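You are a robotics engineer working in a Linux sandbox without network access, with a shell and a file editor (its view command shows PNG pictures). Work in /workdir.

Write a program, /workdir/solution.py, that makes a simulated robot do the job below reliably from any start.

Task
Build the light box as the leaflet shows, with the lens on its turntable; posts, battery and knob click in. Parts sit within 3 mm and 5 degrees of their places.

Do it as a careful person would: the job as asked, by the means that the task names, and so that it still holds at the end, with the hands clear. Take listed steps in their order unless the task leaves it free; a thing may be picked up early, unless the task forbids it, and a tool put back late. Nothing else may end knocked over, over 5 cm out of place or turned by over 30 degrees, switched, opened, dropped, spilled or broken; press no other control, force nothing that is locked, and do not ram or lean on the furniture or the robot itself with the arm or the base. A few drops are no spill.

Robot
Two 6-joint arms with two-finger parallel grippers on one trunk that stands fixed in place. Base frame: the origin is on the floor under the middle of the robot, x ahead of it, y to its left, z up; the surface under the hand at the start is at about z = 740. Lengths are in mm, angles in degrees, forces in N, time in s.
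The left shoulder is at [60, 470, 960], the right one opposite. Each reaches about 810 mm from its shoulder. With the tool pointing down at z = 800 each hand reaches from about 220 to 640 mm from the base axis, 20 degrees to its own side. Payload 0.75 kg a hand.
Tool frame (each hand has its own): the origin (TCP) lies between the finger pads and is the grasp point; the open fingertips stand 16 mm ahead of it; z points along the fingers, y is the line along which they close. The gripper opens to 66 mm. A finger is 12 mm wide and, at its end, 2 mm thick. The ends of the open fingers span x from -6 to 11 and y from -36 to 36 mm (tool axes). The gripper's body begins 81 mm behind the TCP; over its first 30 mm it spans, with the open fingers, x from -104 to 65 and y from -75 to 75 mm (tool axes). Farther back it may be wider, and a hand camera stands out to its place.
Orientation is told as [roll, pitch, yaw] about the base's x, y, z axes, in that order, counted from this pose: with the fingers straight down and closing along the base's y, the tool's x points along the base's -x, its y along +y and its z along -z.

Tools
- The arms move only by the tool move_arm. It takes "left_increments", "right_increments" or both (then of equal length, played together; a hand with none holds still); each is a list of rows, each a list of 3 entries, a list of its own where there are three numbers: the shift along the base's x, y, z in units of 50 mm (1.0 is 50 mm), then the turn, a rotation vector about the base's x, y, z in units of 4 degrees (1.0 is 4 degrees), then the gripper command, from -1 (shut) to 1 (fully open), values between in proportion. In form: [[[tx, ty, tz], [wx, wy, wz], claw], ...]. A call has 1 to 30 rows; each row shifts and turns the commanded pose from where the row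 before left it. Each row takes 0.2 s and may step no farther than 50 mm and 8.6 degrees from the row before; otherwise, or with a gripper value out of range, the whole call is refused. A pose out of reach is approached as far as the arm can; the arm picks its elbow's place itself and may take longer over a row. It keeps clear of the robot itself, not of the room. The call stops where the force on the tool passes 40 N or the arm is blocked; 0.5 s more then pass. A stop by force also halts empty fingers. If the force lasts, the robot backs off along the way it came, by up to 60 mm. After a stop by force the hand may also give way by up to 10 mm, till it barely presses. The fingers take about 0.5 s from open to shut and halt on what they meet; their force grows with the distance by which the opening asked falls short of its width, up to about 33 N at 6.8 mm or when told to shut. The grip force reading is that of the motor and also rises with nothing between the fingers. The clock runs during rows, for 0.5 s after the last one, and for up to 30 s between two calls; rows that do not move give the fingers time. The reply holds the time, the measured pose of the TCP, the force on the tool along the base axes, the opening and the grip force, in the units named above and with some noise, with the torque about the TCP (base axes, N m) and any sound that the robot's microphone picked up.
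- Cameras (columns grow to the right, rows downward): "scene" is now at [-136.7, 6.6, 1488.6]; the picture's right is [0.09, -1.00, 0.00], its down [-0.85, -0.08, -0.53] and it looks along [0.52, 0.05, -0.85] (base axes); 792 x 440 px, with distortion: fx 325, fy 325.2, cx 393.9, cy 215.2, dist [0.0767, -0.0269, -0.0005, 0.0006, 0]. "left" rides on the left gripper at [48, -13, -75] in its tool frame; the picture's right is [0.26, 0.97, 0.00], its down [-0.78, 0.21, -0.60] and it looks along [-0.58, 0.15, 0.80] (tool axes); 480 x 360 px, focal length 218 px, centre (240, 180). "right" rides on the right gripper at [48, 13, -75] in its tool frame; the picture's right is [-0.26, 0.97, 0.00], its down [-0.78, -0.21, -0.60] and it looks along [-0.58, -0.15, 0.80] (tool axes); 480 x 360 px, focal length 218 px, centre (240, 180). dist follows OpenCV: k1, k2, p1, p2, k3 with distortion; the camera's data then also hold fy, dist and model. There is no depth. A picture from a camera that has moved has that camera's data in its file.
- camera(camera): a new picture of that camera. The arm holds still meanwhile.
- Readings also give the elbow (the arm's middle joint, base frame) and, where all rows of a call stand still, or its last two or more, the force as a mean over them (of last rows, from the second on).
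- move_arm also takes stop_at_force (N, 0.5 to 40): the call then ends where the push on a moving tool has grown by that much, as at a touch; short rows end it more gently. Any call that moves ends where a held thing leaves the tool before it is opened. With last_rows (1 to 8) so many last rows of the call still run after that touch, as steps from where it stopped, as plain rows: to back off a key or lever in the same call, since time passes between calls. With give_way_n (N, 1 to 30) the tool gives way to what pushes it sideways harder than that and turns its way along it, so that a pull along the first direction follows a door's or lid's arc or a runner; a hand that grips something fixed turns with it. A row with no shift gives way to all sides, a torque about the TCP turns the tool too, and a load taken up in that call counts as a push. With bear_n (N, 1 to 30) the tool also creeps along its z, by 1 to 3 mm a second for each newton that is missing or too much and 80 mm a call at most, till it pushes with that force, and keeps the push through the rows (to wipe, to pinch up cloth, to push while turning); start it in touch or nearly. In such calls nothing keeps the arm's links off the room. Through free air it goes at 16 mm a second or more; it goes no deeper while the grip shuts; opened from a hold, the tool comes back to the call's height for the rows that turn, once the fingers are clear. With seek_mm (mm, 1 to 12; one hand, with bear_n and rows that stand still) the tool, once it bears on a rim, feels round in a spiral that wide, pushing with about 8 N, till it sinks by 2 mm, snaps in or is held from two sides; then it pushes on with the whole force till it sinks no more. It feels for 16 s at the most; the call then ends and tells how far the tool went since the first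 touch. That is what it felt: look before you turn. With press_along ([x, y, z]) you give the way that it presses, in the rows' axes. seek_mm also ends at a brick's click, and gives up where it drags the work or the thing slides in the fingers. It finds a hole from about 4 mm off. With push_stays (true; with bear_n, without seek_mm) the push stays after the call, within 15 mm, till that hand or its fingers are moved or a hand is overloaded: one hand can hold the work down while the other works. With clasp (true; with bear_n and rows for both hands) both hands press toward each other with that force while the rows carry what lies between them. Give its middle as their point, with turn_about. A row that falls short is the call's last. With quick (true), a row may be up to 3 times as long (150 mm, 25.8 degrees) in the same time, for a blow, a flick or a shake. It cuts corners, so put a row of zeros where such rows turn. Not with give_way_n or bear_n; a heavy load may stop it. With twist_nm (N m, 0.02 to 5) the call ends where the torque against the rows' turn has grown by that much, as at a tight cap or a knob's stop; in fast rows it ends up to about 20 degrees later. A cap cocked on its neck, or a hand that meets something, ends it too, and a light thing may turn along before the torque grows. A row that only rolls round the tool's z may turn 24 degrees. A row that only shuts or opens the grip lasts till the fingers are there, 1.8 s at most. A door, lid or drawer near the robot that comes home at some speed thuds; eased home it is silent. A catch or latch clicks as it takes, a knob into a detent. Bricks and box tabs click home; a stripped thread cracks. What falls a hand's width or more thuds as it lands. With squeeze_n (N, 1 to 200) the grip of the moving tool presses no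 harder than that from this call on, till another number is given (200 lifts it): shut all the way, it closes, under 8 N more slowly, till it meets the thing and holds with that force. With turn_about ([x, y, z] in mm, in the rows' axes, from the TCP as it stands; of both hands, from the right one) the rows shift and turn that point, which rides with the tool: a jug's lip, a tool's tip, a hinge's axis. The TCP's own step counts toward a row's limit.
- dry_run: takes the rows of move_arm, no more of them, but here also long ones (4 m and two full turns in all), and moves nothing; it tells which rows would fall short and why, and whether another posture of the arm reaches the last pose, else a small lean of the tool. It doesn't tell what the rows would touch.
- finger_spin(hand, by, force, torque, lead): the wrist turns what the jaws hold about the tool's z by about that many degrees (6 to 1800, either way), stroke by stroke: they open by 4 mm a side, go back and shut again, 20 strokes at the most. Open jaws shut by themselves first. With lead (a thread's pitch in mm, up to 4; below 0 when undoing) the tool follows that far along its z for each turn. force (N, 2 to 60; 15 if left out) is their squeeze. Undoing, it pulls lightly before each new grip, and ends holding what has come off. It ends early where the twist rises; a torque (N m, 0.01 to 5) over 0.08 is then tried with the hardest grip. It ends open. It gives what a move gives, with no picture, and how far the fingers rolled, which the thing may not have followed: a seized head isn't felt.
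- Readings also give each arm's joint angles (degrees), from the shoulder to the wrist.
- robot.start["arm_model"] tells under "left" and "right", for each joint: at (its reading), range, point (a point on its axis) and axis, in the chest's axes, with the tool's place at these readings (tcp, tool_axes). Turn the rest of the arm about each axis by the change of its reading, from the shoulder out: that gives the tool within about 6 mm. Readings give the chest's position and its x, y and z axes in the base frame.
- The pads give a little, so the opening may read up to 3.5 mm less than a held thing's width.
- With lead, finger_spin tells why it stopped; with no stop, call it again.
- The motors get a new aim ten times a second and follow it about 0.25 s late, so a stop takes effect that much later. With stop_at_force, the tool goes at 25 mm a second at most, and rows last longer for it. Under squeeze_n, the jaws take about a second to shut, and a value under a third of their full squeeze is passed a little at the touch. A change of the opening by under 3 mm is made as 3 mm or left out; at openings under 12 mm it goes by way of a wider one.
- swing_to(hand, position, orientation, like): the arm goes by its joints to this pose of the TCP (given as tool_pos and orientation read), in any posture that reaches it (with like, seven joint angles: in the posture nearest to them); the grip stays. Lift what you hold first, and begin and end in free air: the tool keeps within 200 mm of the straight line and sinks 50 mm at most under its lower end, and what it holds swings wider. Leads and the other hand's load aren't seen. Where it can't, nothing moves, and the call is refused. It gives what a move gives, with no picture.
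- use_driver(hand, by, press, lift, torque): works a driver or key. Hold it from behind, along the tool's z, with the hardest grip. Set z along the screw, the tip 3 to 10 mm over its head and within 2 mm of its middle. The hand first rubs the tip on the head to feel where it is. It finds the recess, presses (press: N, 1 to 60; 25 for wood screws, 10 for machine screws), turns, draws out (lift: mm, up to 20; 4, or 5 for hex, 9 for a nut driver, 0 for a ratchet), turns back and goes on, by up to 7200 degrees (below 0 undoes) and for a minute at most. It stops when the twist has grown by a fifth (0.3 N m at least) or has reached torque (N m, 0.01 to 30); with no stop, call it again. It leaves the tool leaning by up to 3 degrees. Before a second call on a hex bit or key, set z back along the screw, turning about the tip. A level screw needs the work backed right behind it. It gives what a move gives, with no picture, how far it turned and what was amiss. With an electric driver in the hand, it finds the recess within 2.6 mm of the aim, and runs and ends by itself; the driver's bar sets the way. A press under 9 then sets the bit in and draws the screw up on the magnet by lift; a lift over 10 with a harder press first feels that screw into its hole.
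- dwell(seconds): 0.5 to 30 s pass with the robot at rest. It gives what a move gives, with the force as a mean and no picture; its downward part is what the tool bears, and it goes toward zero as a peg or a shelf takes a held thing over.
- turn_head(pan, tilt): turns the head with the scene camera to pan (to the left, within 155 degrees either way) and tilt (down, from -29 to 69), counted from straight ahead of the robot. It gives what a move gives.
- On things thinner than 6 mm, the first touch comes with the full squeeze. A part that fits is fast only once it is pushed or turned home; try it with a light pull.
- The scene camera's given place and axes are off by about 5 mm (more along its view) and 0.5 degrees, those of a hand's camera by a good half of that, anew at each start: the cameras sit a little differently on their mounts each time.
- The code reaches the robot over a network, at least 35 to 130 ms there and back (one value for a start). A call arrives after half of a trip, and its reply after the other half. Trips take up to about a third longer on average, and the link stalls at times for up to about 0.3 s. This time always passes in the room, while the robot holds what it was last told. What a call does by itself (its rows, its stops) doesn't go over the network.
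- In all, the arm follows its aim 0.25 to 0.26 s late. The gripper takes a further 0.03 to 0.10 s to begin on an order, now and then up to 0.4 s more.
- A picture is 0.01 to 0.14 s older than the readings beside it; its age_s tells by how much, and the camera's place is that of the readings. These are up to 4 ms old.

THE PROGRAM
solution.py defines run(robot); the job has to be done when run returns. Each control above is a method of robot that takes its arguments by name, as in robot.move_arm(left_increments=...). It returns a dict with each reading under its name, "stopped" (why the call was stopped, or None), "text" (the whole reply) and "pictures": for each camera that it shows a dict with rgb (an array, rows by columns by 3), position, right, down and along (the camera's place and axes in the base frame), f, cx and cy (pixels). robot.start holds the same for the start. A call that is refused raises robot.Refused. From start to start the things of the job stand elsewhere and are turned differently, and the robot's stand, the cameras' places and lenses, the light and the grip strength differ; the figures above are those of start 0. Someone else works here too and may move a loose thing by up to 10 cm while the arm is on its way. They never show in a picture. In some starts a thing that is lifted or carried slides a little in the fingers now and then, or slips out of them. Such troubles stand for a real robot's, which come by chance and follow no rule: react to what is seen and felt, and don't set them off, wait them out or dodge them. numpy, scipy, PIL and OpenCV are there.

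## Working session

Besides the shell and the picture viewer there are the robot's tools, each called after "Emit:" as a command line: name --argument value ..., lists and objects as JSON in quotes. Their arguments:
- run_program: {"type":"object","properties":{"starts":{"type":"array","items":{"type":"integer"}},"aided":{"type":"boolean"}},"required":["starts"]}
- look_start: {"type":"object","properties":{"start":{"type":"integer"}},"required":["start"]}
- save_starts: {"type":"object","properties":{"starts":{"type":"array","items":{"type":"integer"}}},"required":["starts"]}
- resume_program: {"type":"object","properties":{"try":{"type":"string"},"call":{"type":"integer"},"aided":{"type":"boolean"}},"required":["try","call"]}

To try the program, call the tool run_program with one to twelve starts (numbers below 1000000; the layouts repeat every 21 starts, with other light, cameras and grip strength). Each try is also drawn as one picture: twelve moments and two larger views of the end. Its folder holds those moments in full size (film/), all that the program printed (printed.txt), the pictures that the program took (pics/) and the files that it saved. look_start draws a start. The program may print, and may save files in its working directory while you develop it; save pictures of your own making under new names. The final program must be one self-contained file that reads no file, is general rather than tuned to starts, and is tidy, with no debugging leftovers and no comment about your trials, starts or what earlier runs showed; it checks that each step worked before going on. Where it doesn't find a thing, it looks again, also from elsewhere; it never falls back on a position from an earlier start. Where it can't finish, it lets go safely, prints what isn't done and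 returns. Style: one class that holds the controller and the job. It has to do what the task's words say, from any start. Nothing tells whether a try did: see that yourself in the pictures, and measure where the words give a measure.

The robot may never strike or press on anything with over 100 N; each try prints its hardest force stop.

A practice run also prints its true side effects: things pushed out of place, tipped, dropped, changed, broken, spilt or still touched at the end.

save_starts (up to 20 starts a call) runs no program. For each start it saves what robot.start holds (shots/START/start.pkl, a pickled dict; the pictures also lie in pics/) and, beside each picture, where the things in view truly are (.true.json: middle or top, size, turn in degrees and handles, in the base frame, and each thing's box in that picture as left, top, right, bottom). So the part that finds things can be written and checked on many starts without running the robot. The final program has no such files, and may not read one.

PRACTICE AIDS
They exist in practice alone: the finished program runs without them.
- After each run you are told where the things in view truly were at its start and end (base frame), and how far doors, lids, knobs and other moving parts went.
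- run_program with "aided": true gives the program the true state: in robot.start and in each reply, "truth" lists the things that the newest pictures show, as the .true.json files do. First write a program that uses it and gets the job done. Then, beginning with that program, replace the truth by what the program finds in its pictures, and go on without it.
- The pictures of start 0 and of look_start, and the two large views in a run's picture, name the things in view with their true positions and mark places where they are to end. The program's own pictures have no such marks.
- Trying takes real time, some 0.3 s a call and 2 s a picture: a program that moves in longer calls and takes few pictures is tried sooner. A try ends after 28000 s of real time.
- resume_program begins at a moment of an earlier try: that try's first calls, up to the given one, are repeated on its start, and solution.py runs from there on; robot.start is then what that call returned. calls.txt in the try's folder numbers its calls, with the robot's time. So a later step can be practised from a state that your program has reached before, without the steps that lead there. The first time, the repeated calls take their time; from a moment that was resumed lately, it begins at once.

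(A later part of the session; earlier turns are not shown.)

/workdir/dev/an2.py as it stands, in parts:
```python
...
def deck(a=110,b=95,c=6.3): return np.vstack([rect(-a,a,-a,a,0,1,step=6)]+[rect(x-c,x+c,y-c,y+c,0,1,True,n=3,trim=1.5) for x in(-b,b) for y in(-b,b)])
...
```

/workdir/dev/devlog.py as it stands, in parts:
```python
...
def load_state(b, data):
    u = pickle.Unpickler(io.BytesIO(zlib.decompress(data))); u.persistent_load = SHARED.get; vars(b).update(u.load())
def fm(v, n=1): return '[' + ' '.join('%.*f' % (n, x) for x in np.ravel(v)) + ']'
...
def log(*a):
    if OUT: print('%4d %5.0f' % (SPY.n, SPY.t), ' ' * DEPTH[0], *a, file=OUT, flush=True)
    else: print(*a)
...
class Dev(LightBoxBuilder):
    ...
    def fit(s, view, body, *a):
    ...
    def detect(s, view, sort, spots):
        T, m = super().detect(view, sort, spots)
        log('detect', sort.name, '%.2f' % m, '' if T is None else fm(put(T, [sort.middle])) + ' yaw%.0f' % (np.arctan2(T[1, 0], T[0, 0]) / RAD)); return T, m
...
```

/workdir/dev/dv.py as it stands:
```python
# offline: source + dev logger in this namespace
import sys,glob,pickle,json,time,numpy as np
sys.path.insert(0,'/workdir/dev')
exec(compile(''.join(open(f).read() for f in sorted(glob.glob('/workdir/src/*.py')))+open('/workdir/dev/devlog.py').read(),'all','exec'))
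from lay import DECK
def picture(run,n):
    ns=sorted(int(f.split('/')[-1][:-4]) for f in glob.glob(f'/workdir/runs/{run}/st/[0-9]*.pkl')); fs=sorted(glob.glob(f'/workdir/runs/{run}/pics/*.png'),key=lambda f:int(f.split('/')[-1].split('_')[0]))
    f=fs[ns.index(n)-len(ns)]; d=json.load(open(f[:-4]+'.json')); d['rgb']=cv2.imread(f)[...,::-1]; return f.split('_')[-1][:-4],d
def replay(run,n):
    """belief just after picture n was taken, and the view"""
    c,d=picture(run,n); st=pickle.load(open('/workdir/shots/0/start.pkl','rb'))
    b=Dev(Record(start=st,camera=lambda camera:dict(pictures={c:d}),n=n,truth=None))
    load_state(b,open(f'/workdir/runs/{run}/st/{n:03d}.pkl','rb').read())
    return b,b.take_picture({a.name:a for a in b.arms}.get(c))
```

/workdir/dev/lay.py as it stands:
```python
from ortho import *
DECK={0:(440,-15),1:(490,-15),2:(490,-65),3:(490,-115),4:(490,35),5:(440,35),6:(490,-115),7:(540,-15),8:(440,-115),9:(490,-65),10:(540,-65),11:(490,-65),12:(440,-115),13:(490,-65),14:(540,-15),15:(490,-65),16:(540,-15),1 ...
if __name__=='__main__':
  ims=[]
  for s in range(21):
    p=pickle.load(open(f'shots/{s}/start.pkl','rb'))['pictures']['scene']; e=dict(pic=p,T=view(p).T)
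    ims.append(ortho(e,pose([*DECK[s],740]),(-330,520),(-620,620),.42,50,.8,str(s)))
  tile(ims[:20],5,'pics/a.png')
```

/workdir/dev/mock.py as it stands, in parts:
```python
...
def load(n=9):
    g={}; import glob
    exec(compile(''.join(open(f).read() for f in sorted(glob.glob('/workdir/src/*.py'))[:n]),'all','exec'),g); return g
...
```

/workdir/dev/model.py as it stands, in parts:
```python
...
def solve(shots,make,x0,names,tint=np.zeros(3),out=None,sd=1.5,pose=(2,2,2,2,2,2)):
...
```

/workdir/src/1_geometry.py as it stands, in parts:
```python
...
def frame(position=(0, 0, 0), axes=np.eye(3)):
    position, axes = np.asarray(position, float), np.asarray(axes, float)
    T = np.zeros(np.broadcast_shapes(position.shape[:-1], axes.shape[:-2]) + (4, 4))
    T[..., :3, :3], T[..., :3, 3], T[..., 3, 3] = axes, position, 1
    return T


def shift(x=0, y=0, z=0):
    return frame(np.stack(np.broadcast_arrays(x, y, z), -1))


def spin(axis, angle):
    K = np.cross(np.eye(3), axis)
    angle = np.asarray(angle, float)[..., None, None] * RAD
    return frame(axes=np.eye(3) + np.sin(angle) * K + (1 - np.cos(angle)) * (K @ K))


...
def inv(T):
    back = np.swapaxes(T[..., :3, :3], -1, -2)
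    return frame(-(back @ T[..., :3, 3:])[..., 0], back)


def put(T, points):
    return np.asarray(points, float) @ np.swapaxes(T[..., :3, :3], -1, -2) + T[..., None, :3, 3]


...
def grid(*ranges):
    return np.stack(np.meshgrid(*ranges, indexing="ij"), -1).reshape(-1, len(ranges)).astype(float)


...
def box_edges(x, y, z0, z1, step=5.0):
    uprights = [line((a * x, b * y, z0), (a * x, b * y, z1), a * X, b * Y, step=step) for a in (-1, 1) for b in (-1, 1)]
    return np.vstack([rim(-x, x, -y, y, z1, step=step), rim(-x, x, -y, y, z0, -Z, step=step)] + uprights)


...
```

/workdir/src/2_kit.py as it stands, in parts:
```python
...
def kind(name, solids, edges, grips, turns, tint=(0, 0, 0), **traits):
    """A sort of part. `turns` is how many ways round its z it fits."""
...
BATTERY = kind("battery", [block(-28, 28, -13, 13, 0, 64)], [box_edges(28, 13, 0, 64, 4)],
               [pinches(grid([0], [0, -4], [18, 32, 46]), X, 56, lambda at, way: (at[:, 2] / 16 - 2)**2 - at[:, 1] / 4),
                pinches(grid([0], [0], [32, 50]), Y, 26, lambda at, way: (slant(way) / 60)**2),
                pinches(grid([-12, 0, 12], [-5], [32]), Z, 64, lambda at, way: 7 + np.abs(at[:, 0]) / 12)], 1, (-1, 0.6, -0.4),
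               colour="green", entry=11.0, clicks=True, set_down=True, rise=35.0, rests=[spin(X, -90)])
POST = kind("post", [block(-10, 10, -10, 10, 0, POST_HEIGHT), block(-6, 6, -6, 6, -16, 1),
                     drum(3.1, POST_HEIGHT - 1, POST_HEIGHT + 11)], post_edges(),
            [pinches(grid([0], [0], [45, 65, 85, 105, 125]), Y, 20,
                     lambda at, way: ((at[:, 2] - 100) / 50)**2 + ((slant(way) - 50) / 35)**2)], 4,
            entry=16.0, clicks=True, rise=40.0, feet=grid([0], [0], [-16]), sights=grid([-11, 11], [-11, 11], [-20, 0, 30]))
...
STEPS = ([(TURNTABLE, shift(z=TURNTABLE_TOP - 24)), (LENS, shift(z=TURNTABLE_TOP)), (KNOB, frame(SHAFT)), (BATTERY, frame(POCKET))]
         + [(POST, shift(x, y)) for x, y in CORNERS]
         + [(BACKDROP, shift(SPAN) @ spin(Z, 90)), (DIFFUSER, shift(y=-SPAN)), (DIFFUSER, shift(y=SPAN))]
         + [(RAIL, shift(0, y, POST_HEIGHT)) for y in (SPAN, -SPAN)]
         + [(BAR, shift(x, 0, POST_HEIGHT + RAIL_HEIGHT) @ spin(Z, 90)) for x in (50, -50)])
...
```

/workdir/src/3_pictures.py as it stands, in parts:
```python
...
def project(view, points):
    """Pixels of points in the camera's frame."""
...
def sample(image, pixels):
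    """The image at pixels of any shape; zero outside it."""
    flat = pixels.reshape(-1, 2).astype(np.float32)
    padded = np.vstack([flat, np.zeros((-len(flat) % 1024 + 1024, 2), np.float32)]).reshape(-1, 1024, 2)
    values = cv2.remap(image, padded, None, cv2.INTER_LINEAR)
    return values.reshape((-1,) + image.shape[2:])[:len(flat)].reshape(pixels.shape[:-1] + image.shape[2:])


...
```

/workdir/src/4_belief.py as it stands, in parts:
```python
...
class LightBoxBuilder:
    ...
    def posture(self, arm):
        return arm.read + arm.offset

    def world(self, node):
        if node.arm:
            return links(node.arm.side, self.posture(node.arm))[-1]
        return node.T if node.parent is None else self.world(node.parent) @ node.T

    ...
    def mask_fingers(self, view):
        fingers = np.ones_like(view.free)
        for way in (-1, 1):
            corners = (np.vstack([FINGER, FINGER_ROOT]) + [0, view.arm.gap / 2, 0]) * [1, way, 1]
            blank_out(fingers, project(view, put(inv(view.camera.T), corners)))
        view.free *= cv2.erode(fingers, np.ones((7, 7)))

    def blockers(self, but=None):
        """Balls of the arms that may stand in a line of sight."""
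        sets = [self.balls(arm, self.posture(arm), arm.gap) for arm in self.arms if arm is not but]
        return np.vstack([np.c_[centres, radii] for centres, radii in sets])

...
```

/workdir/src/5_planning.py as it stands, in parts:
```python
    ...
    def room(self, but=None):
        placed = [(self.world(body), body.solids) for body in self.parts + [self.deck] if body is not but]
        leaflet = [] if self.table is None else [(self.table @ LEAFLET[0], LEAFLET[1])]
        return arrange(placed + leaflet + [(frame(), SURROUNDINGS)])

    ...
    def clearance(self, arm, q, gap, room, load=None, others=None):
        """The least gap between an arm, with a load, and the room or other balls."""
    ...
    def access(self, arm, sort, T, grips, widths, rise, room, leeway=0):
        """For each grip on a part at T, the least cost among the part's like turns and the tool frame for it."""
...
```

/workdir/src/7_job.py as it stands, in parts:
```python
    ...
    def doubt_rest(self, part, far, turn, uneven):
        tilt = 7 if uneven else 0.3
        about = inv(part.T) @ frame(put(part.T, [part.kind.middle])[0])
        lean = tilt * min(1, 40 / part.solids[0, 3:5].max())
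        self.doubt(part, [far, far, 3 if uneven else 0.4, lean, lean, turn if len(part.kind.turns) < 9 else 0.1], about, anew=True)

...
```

```bash
cd /workdir; grep -n "slide\|move_board\|fit scene deck\|!!" runs/013_start0/out.txt | awk -F: '$1>150 && $1<420' | cut -c1-170 | sed -E 's/ +/ /g; s/ sd\[[^]]*\]//' | head -50; tail -c 1500 runs/013_start0/printed.txt
```

```text
162: 93 163 slide right [438.6 -13.9 846.9] short [-1.8 1.8 0.3] F [7 9 -4] gap 47.5 feet[1.6 -1.9 34.7]
165: 95 164 slide right [438.6 -13.8 841.2] short [-0.9 -1.2 -1.4] F [-2 -2 -0] gap 47.5 feet[1.2 1.5 30.9]
166: 96 166 slide right [438.6 -13.8 846.2] short [0.7 -0.8 -2.9] F [3 3 -4] gap 47.5 feet[-0.6 0.7 37.5]
167: 97 167 slide right [438.6 -13.8 841.2] short [2.7 0.8 2.4] F [-2 -3 0] gap 47.5 feet[-2.9 -1.1 27.1]
168: 98 168 slide right [438.6 -13.8 846.2] short [-0.5 -1.3 -3.2] F [2 2 -5] gap 47.5 feet[0.5 1.3 37.7]
169: 99 169 slide right [438.6 -13.8 841.2] short [-0.5 0.5 1.2] F [-2 -4 0] gap 47.5 feet[0.3 -0.4 28.3]
171: 100 170 slide right [438.6 -13.8 837.7] short [-0.8 1.1 0.4] F [-0 -2 -0] gap 47.5 feet[0.7 -1.4 25.6]
172: 101 171 slide right [438.6 -13.8 836.2] short [0.0 0.5 -1.5] F [6 7 -4] gap 47.5 feet[-0.0 -0.7 26.0]
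174: 104 175 slide right [434.1 -19.3 882.8] short [-1.6 -1.2 -5.7] F [2 2 -3] gap 64.6 
191: 112 186 slide right [584.3 -129.1 792.8] short [1.0 1.6 8.0] F [-2 -2 1] gap 37.4 
193: 113 188 slide right [589.7 -125.9 769.6] short [1.8 0.0 3.6] F [-7 -5 1] gap 37.4 
195: 115 190 slide right [589.7 -126.0 794.6] short [1.6 0.4 1.7] F [1 2 -3] gap 20.4 feet[150.8 -111.1 6.4]
213: 123 202 slide right [424.5 -151.6 806.6] short [-0.4 -0.6 -1.0] F [5 3 -2] gap 20.4 feet[-10.5 -133.3 20.0]
216: 125 203 slide right [424.8 -151.7 801.1] short [-2.2 -1.5 -0.8] F [-3 -2 1] gap 20.4 feet[-8.6 -132.4 14.3]
217: 126 205 slide right [424.8 -151.7 806.1] short [3.0 2.9 2.9] F [2 2 -4] gap 20.4 feet[-14.3 -137.1 15.6]
218: 127 206 slide right [424.8 -151.7 801.1] short [1.3 1.2 1.3] F [0 -0 2] gap 20.4 feet[-12.4 -135.2 12.2]
219: 128 207 slide right [424.8 -151.7 806.1] short [-0.7 0.1 -0.8] F [1 -0 -4] gap 20.4 feet[-10.3 -134.1 19.3]
220: 129 208 slide right [424.8 -151.7 801.1] short [0.6 0.2 0.1] F [0 0 2] gap 20.4 feet[-11.6 -134.2 13.4]
222: 130 209 slide right [424.8 -151.7 796.5] short [-1.2 -1.5 -0.5] F [-4 -3 3] gap 20.4 feet[-9.8 -132.5 9.4]
223: 131 210 slide right [424.8 -151.7 792.5] short [-2.1 -1.7 -4.4] F [-2 -2 12] gap 20.4 feet[-8.8 -132.2 9.3]
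232: 140 221 slide right [415.2 -161.3 830.3] short [0.0 1.9 1.0] F [3 3 -4] gap 38.4 
246: 144 226 > move_board [375.0 23.3]
249: 148 240 slide left [375.2 47.0 785.2] short [-1.0 0.6 -0.2] F [2 -2 9] gap 0.0 
250: 151 247 slide left [317.2 98.3 803.7] short [-3.3 5.5 -7.6] F [1 -1 -4] gap 0.0 
253: 154 255 fit scene deck n235 met1.00 chi26 [51.4 -45.7 0.2 0.0 0.0 0.0] 
260: 156 266 slide left [374.7 47.6 785.2] short [-0.6 1.5 -0.5] F [1 -1 4] gap 0.0 
261: 159 273 slide left [327.1 91.2 816.2] short [-1.0 2.0 -2.1] F [1 -1 -3] gap 0.0 
264: 161 278 fit scene deck n235 met0.99 chi18 [42.3 -38.9 0.1 0.0 0.0 0.0] 
271: 163 287 slide left [374.3 48.0 785.2] short [0.8 -0.9 -0.3] F [2 -2 8] gap 0.0 
272: 164 289 !! stopped: stopped in row 7 (left hand): the force on the tool passed its limit at 40 N (the readings are from after the stop); the commanded pose is no
274: 166 292 slide left [372.6 49.9 818.9] short [0.8 -0.9 5.7] F [0 -1 -3] gap 0.0 
277: 168 297 fit scene deck n235 met0.99 chi0 [1.5 -1.7 0.0 0.0 0.0 0.0] 
284: 170 307 slide left [374.3 48.1 785.2] short [-0.9 1.0 -0.8] F [1 -1 1] gap 0.0 
285: 171 309 !! stopped: stopped in row 7 (left hand): the force on the tool passed its limit at 40 N (the readings are from after the stop); the commanded pose is no
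286: 173 311 slide left [371.6 50.5 818.4] short [0.5 -0.3 5.2] F [0 -0 -4] gap 0.0 
289: 175 316 fit scene deck n235 met0.99 chi0 [2.4 -2.1 -0.0 0.0 0.0 -0.0] 
301: 177 325 > move_board [375.0 23.3]
303: 179 333 slide left [374.7 48.0 785.2] short [0.8 -1.0 -0.0] F [-3 3 8] gap 0.0 
304: 182 340 slide left [323.6 92.0 815.3] short [-0.9 1.4 0.1] F [1 -1 -3] gap 0.0 
307: 184 345 fit scene deck n235 met1.00 chi20 [45.6 -39.3 0.1 0.0 -0.0 0.0] 
314: 186 355 slide left [374.2 48.3 785.2] short [-0.3 -1.5 0.1] F [0 3 12] gap 0.0 
315: 189 362 slide left [327.8 87.2 815.6] short [1.8 -0.3 3.6] F [0 0 -3] gap 0.0 
318: 191 366 fit scene deck n231 met1.00 chi16 [41.4 -34.5 -0.0 0.0 -0.0 0.0] 
325: 193 376 slide left [373.8 48.8 785.2] short [0.3 0.5 -0.2] F [0 -1 2] gap 0.0 
326: 194 377 !! stopped: stopped in row 7 (left hand): the force on the tool passed its limit at 40 N (the readings are from after the stop); the commanded pose is no
327: 196 380 slide left [370.6 51.9 816.4] short [0.6 0.8 3.6] F [-0 -0 -4] gap 0.0 
330: 198 385 fit scene deck n235 met1.00 chi0 [2.8 -2.8 -0.0 0.0 -0.0 0.0] 
337: 200 395 slide left [373.7 48.8 785.2] short [-0.1 0.9 -1.1] F [-0 -1 2] gap 0.0 
338: 201 396 !! stopped: stopped in row 7 (left hand): the force on the tool passed its limit at 40 N (the readings are from after the stop); the commanded pose is no
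339: 203 399 slide left [371.0 51.4 818.1] short [1.1 0.6 5.0] F [0 1 -4] gap 0.0 
the turntable is not home
the battery is not where it was
the battery is not where it was
the battery is not where it was
the battery is not where it was
EXC on.py", line 1753, in step
    return super().step(sort, place)
           ~~~~~~~~~~~~^^^^^^^^^^^^^
  File "solution.py", line 1646, in step
    raise RuntimeError("given up")
RuntimeError: given up
```

```bash
cd /workdir; grep -n "battery" runs/013_start0/out.txt | grep -v "detect\|examine\|=====" | sed -E 's/ +/ /g; s/ sd\[[^]]*\]//' | cut -c1-150 | awk 'NR<=24'; cat dev/crop2.py; cat sheet.py
```

```text
243: 144 226 fit left battery n80 met0.89 chi3 [-0.7 5.0 0.4 -1.0 2.4 -2.6] err[-0.2 0.4 -4.0] tilt90
244: 144 226 battery turn [0 180 0] top yaw -1 [177.0]
245: 144 226 fit left battery n86 met0.91 chi0 [-0.0 0.1 0.0 -0.0 -0.1 0.1] err[-0.2 0.4 -4.1] tilt90
298: 177 325 fit left battery n32 met0.69 chi29 [0.9 -0.5 10.1 -0.0 -26.7 0.0] err[-8.6 -4.8 1.2] tilt90
299: 177 325 battery turn [-0 -90 -0] top yaw -1 [177.0]
300: 177 325 fit left battery n42 met0.00 REJECT chi0 [-0.0 0.0 0.0 0.0 0.0 -0.0] err[-8.6 -4.8 1.2] tilt90
352: 207 412 fit left battery n46 met0.80 chi7 [8.9 5.0 0.5 -2.2 -4.2 3.4] err[0.7 0.3 -4.5] tilt90
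353: 207 412 battery turn [0 -90 -0] top yaw -92 [177.0]
354: 207 412 fit left battery n71 met0.03 REJECT chi0 [0.0 -0.3 -0.3 -0.6 -0.0 -0.0] err[0.7 0.3 -4.5] tilt90
407: 237 492 fit left battery n32 met0.91 chi13 [4.4 0.0 9.1 0.0 -19.1 0.0] err[-6.0 -4.4 1.2] tilt90
408: 237 492 battery turn [0 180 0] top yaw 89 [177.0]
409: 237 492 fit left battery n42 met0.69 chi0 [0.2 0.1 0.0 -0.0 -0.0 -0.1] err[-5.9 -4.3 1.1] tilt90
460: 267 583 fit left battery n40 met0.93 chi9 [-11.3 5.6 5.9 1.8 17.5 1.0] err[1.1 -0.1 -3.6] tilt90
461: 267 583 battery turn [0 0 0] top yaw 179 [177.0]
462: 267 583 fit left battery n44 met0.93 chi0 [0.0 0.0 -0.0 -0.1 0.0 -0.1] err[1.1 -0.1 -3.6] tilt90
513: 298 677 fit left battery n51 met0.78 chi20 [19.4 2.9 3.7 -0.9 -4.6 -2.4] err[-0.7 2.0 -2.3] tilt90
514: 298 677 battery turn [0 180 0] top yaw -2 [175.0]
515: 298 677 fit left battery n66 met0.77 chi0 [-0.2 0.3 0.2 0.2 0.1 0.1] err[-0.5 2.2 -2.6] tilt90
566: 328 761 fit left battery n33 met0.91 chi21 [7.7 -3.5 11.0 -1.0 -25.6 4.3] err[-7.0 -4.1 4.2] tilt90
567: 328 761 battery turn [-0 90 -0] top yaw 178 [175.0]
568: 328 761 fit left battery n45 met0.02 REJECT chi0 [-0.0 0.0 -0.0 -0.0 0.0 0.0] err[-7.0 -4.1 4.2] tilt90
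620: 358 846 fit left battery n50 met0.60 chi5 [-1.1 -3.2 -1.6 -1.1 10.6 -4.3] err[-5.7 2.4 3.6] tilt90
621: 358 846 battery turn [0 0 0] top yaw 87 [175.0]
622: 358 846 fit left battery n73 met0.58 chi0 [0.3 0.1 0.0 0.0 0.1 -0.5] err[-5.4 2.5 3.5] tilt90
"""crop2.py out run zoom cols name:n ... : gamma-brightened crops about a part with its believed edges"""
from dv import *
out,run,size,cols=sys.argv[1:5]; size=int(size); cols=int(cols); ims=[]
for a in sys.argv[5:]:
    name,n=a.split(':')[:2]; r=a.split(':')[2] if a.count(':')>1 else run
    b,v=replay(r,int(n)); v.dots=[]
    if v.arm: b.mask_fingers(v)
    ps=[p for p in b.parts if p.name.startswith(name)]; eye=b.world(v.camera)
    p=min(ps,key=lambda p:norm(put(b.world(p),[p.kind.middle])[0]-put(eye,[[0,0,120]])[0]))
    k=getattr(sys.modules['dv'],'KINDS'); p.edges=p.kind.edges
    b.fit(v,b.deck); b.fit(v,p,0)
    T=inv(b.world(v.camera))@b.world(p); e=b.edges_in_view(v,p,T); px=project(v,put(T,skin(p.solids[:1],10))); c=(px.min(0)+px.max(0))/2; half=int(np.ptp(px,axis=0).max()*.62)+3; c=c.round()
    raw=picture(r,int(n))[1]['rgb']
    im=cv2.getRectSubPix(np.ascontiguousarray(raw[...,::-1]),(2*half+1,2*half+1),tuple(map(float,c))); z=size/(2*half+1); im=cv2.resize((255*(im/255)**.55).astype(np.uint8),(size,size),interpolation=cv2.INTER_CUBIC)
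    for q in project(v,put(T,e[:,:3])): cv2.circle(im,tuple(((q-c+half+.5)*z-.5).round().astype(int).tolist()),1,(0,255,0),-1)
    if v.arm: im=np.ascontiguousarray(im[::-1,::-1])
    cv2.putText(im,n,(3,14),0,.5,(0,0,255),1); ims.append(im)
while len(ims)%cols: ims.append(ims[0]*0)
cv2.imwrite(out,np.vstack([np.hstack(ims[i:i+cols]) for i in range(0,len(ims),cols)]))
import sys,cv2,numpy as np,os
# sheet.py out scale cols [-r] files
a=sys.argv[1:]; out=a[0]; sc=float(a[1]); cols=int(a[2]); a=a[3:]
rot=False
if a[0]=='-r': rot=True; a=a[1:]
ims=[]
for f in a:
    im=cv2.imread(f)
    if rot: im=im[::-1,::-1].copy()
    im=cv2.resize(im,None,fx=sc,fy=sc,interpolation=cv2.INTER_CUBIC if sc>1 else cv2.INTER_AREA)
    cv2.putText(im,os.path.basename(f)[:-4],(4,16),0,0.55,(0,255,255),1); ims.append(im)
H=max(i.shape[0] for i in ims); W=max(i.shape[1] for i in ims)
ims=[cv2.copyMakeBorder(i,0,H-i.shape[0],0,W-i.shape[1],0) for i in ims]
while len(ims)%cols: ims.append(ims[0]*0)
cv2.imwrite(out,np.vstack([np.hstack(ims[i:i+cols]) for i in range(0,len(ims),cols)]))
```

```bash
cd /workdir/dev; python3 crop2.py ../pics/a.png 013_start0 330 4 batt:144 batt:177 batt:207 batt:237 batt:267 batt:298 batt:328 batt:358 >/dev/null; ls ../runs/0{09,10,11,12}*/pics | head -5
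```

```text
../runs/009_start0/pics:
000_left.json
000_left.png
000_right.json
000_right.png
```

View /workdir/pics/a.png

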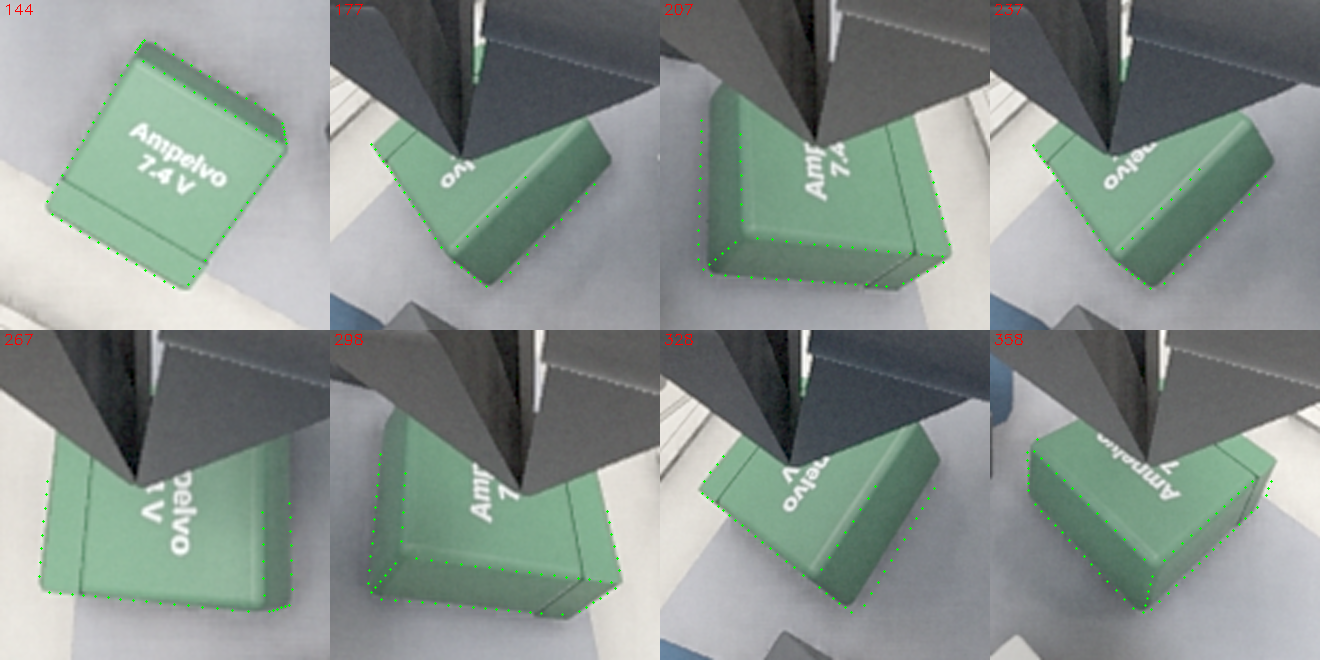

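```bash
cd /workdir/dev; cat > b1.py <<'E'
from dv import *
import dv
dv.log=lambda *a:None
for inset in (0,.5,1,1.5):
  for n,yaw,c in ((144,177,None),(207,177,None),(267,177,None)):
    b,v=replay('013_start0',n); v.dots=[]; b.mask_fingers(v); b.fit(v,b.deck)
    p=[p for p in b.parts if p.name=='battery'][0]
    mid=put(p.T,[p.kind.middle])[0]
    T,_=b.detect(v,BATTERY,mid[:2]+grid(*[np.arange(-24,25,1.5)]*2)) if 0 else (None,0)
    tr={144:(162,139),207:(162,139),267:(162,139)}[n]
    p.T=shift(*tr,-7)@spin(Z,yaw-90)@spin(X,-90)@frame(-BATTERY.middle)
    p.edges=box_edges(28-inset,13-inset*.7,inset,64-inset,4)
    b.doubt_rest(p,3,3,True)
    m=b.fit(v,p,0); m=b.fit(v,p,0)
    print(inset,n,'met %.2f'%m,fm(put(p.T,[p.kind.middle])[0]),fm(p.T[:3,1],2))
    if inset==1 and n!=207:
        to=inv(b.world(v.camera))@b.world(p)
        zs=np.arange(4,60,.5); pts=grid(zs,[-13],np.arange(-20,21,2))[:,::-1]
        face=np.log(sample(v.image.sum(2),project(v,put(to,pts)))+30).reshape(-1,21); r=np.median(face,1)
        print(fm(100*(r-np.median(r))[:30],0))
E
python3 b1.py
```

```text
0 144 met 0.84 [164.0 139.5 -10.1] [0.02 0.03 -1.00]
0 207 met 0.77 [165.7 139.9 -11.2] [0.01 0.04 -1.00]
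0 267 met 0.95 [166.3 136.5 -10.6] [-0.03 -0.02 -1.00]
0.5 144 met 0.82 [162.7 139.3 -7.6] [0.02 0.04 -1.00]
0.5 207 met 0.86 [165.2 138.9 -10.3] [0.02 0.03 -1.00]
0.5 267 met 0.97 [164.5 136.7 -7.9] [0.00 -0.03 -1.00]
1 144 met 0.86 [161.8 138.8 -6.6] [0.01 0.04 -1.00]
[-8 -5 -4 -4 -4 -5 -5 -5 -5 -4 -5 -5 -4 -4 -4 -4 -4 -4 -4 -6 -9 -15 -21 -21 -18 -12 -7 -5 -4 -3]
1 207 met 0.85 [163.9 137.7 -8.6] [0.03 0.02 -1.00]
1 267 met 0.95 [164.3 137.2 -7.1] [0.02 -0.03 -1.00]
[3 4 4 5 5 5 4 4 4 4 4 4 4 4 5 4 4 5 5 1 -5 -16 -19 -13 -6 -1 3 3 3 4]
1.5 144 met 0.81 [160.5 138.2 -4.2] [0.01 0.03 -1.00]
1.5 207 met 0.87 [162.5 136.3 -6.4] [0.02 0.02 -1.00]
1.5 267 met 0.98 [163.2 137.5 -4.7] [0.02 -0.03 -1.00]
```

```bash
cd /workdir/dev; cat > r1.py <<'E'
from dv import *
import dv
for run,n in (('013_start12','end_097'),('013_start17','end_113')):
    st=pickle.load(open('/workdir/shots/0/start.pkl','rb'))
    b=Dev(Record(start=st,n=0,truth=None)); load_state(b,open(f'/workdir/runs/{run}/st/{n}.pkl','rb').read())
    arm=b.arms[1]; p=arm.load; place=STEPS[5][1]
    cost,tool=b.access(arm,POST,b.deck.T@place,inv(p.T)[None],20,30,b.room(p),leeway=2)
    goal=b.solve(arm,shift(z=30)@tool[0]); ends=np.array([b.posture(arm),goal])
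    print(cost,fm(ends,0),b.clearance(arm,ends,arm.gap,b.room(p),p,b.blockers(arm)), b.clearance(arm,ends,arm.gap,b.room(p),None,None))
    for q in b.parts:
        if q.kind is POST: print(fm(q.T[:3,3]),q.place is not None)
E
python3 r1.py
```

```text
[2.44] [60 54 42 33 50 -50 54 50 50 -42 57 69] [ 25.35 -16.85] [40.25  6.98]
[95.0 -95.0 0.0] True
[84.4 94.9 -28.6] False
[75.4 0.0 83.4] False
[-105.0 345.0 -2.0] False
[3.66] [59 42 60 27 48 -47 49 40 64 -34 54 64] [ 20.69 -20.  ] [42.49  5.11]
[95.0 -95.1 0.0] True
[90.7 96.4 -23.5] False
[66.8 0.5 95.4] False
[-105.0 345.0 -2.0] False
```

```bash
cd /workdir/dev; cat mock.py; cat plan4.py | head -50
```

```text
import sys,time,pickle,json,numpy as np
sys.path.insert(0,'/workdir/dev')
from lay import DECK
def truths(s):
    th={}
    for c in ['scene','left','right']:
        try: d=json.load(open(f'/workdir/shots/{s}/pics/000_{c}.true.json'))
        except Exception: continue
        for t in d['things']: th[(t['name'],tuple(t['centre']))]=t
    return list(th.values())
def load(n=9):
    g={}; import glob
    exec(compile(''.join(open(f).read() for f in sorted(glob.glob('/workdir/src/*.py'))[:n]),'all','exec'),g); return g
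def populate(g,s,pull=(0,0)):
    globals().update(g)
    b=LightBoxBuilder(Record(start=pickle.load(open(f'/workdir/shots/{s}/start.pkl','rb'))))
    b.table=shift(*DECK[s%21],768); b.deck.T=shift(*pull)@b.table
    for sort,T in RACKED: b.new_part(sort,T,FIXED)
    K={'turntable':TURNTABLE,'red ringed lens':LENS,'dimmer knob':KNOB,'lamp battery':BATTERY,'top rail':RAIL,'light bar':BAR}
    for t in truths(s):
        k=K.get(t['name'])
        if not k: continue
        T=shift(t['centre'][0]-DECK[s%21][0],t['centre'][1]-DECK[s%21][1],0)@spin(Z,t['yaw']+(90 if k is RAIL else -90 if k is BATTERY else 0))@k.rests[0]@frame(-k.middle)
        b.new_part(k,settled(k,T)[0],FIXED)
    if not any(p.kind is KNOB for p in b.parts): b.new_part(KNOB,shift(150,-170,-20),FIXED)
    return b
from mock import *
g=load(); globals().update(g)
for y in eval(sys.argv[1]):
  for x in (380,410,440,470,500):
    s=0; b=populate(g,s,(x-440,y+15)); b.table=shift(max(x,440),y,768); out=f'{x},{y}'
    for n,(sort,place) in enumerate(STEPS):
        free=[p for p in b.parts if p.kind is sort and p.place is None]; part=free[0]
        finals=b.final_grips(free[0],place); fm=min(f.min() for f in finals)
        if n<4: out+=f' {sort.name[:4]}({fm:.0f})'
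        else:
          P=[x_ for x_ in (b.plan_pick(p,finals,True) for p in free) if x_]
          if not P or min(x_.cost for x_ in P)>9: P=[x_ for x_ in (b.plan_pick(p,finals) for p in free[:2]) if x_]
          if P:
            x_=min(P,key=lambda x:x.cost); part=x_.part
            d=b.access(x_.arm,sort,b.world(b.deck)@place,x_.grip[None],x_.width,sort.entry+14,b.room(part))[0][0]
            out+=f' {sort.name[:4]}:{x_.arm.name[0]}{"" if np.isfinite(d) else "*"}{x_.cost:.0f}'
          else: out+=f' {sort.name[:4].upper()}:{"NOPICK" if np.isfinite(fm) else "NOPLACE"}'
        part.T=part.place=place
    print(out,flush=True)
```

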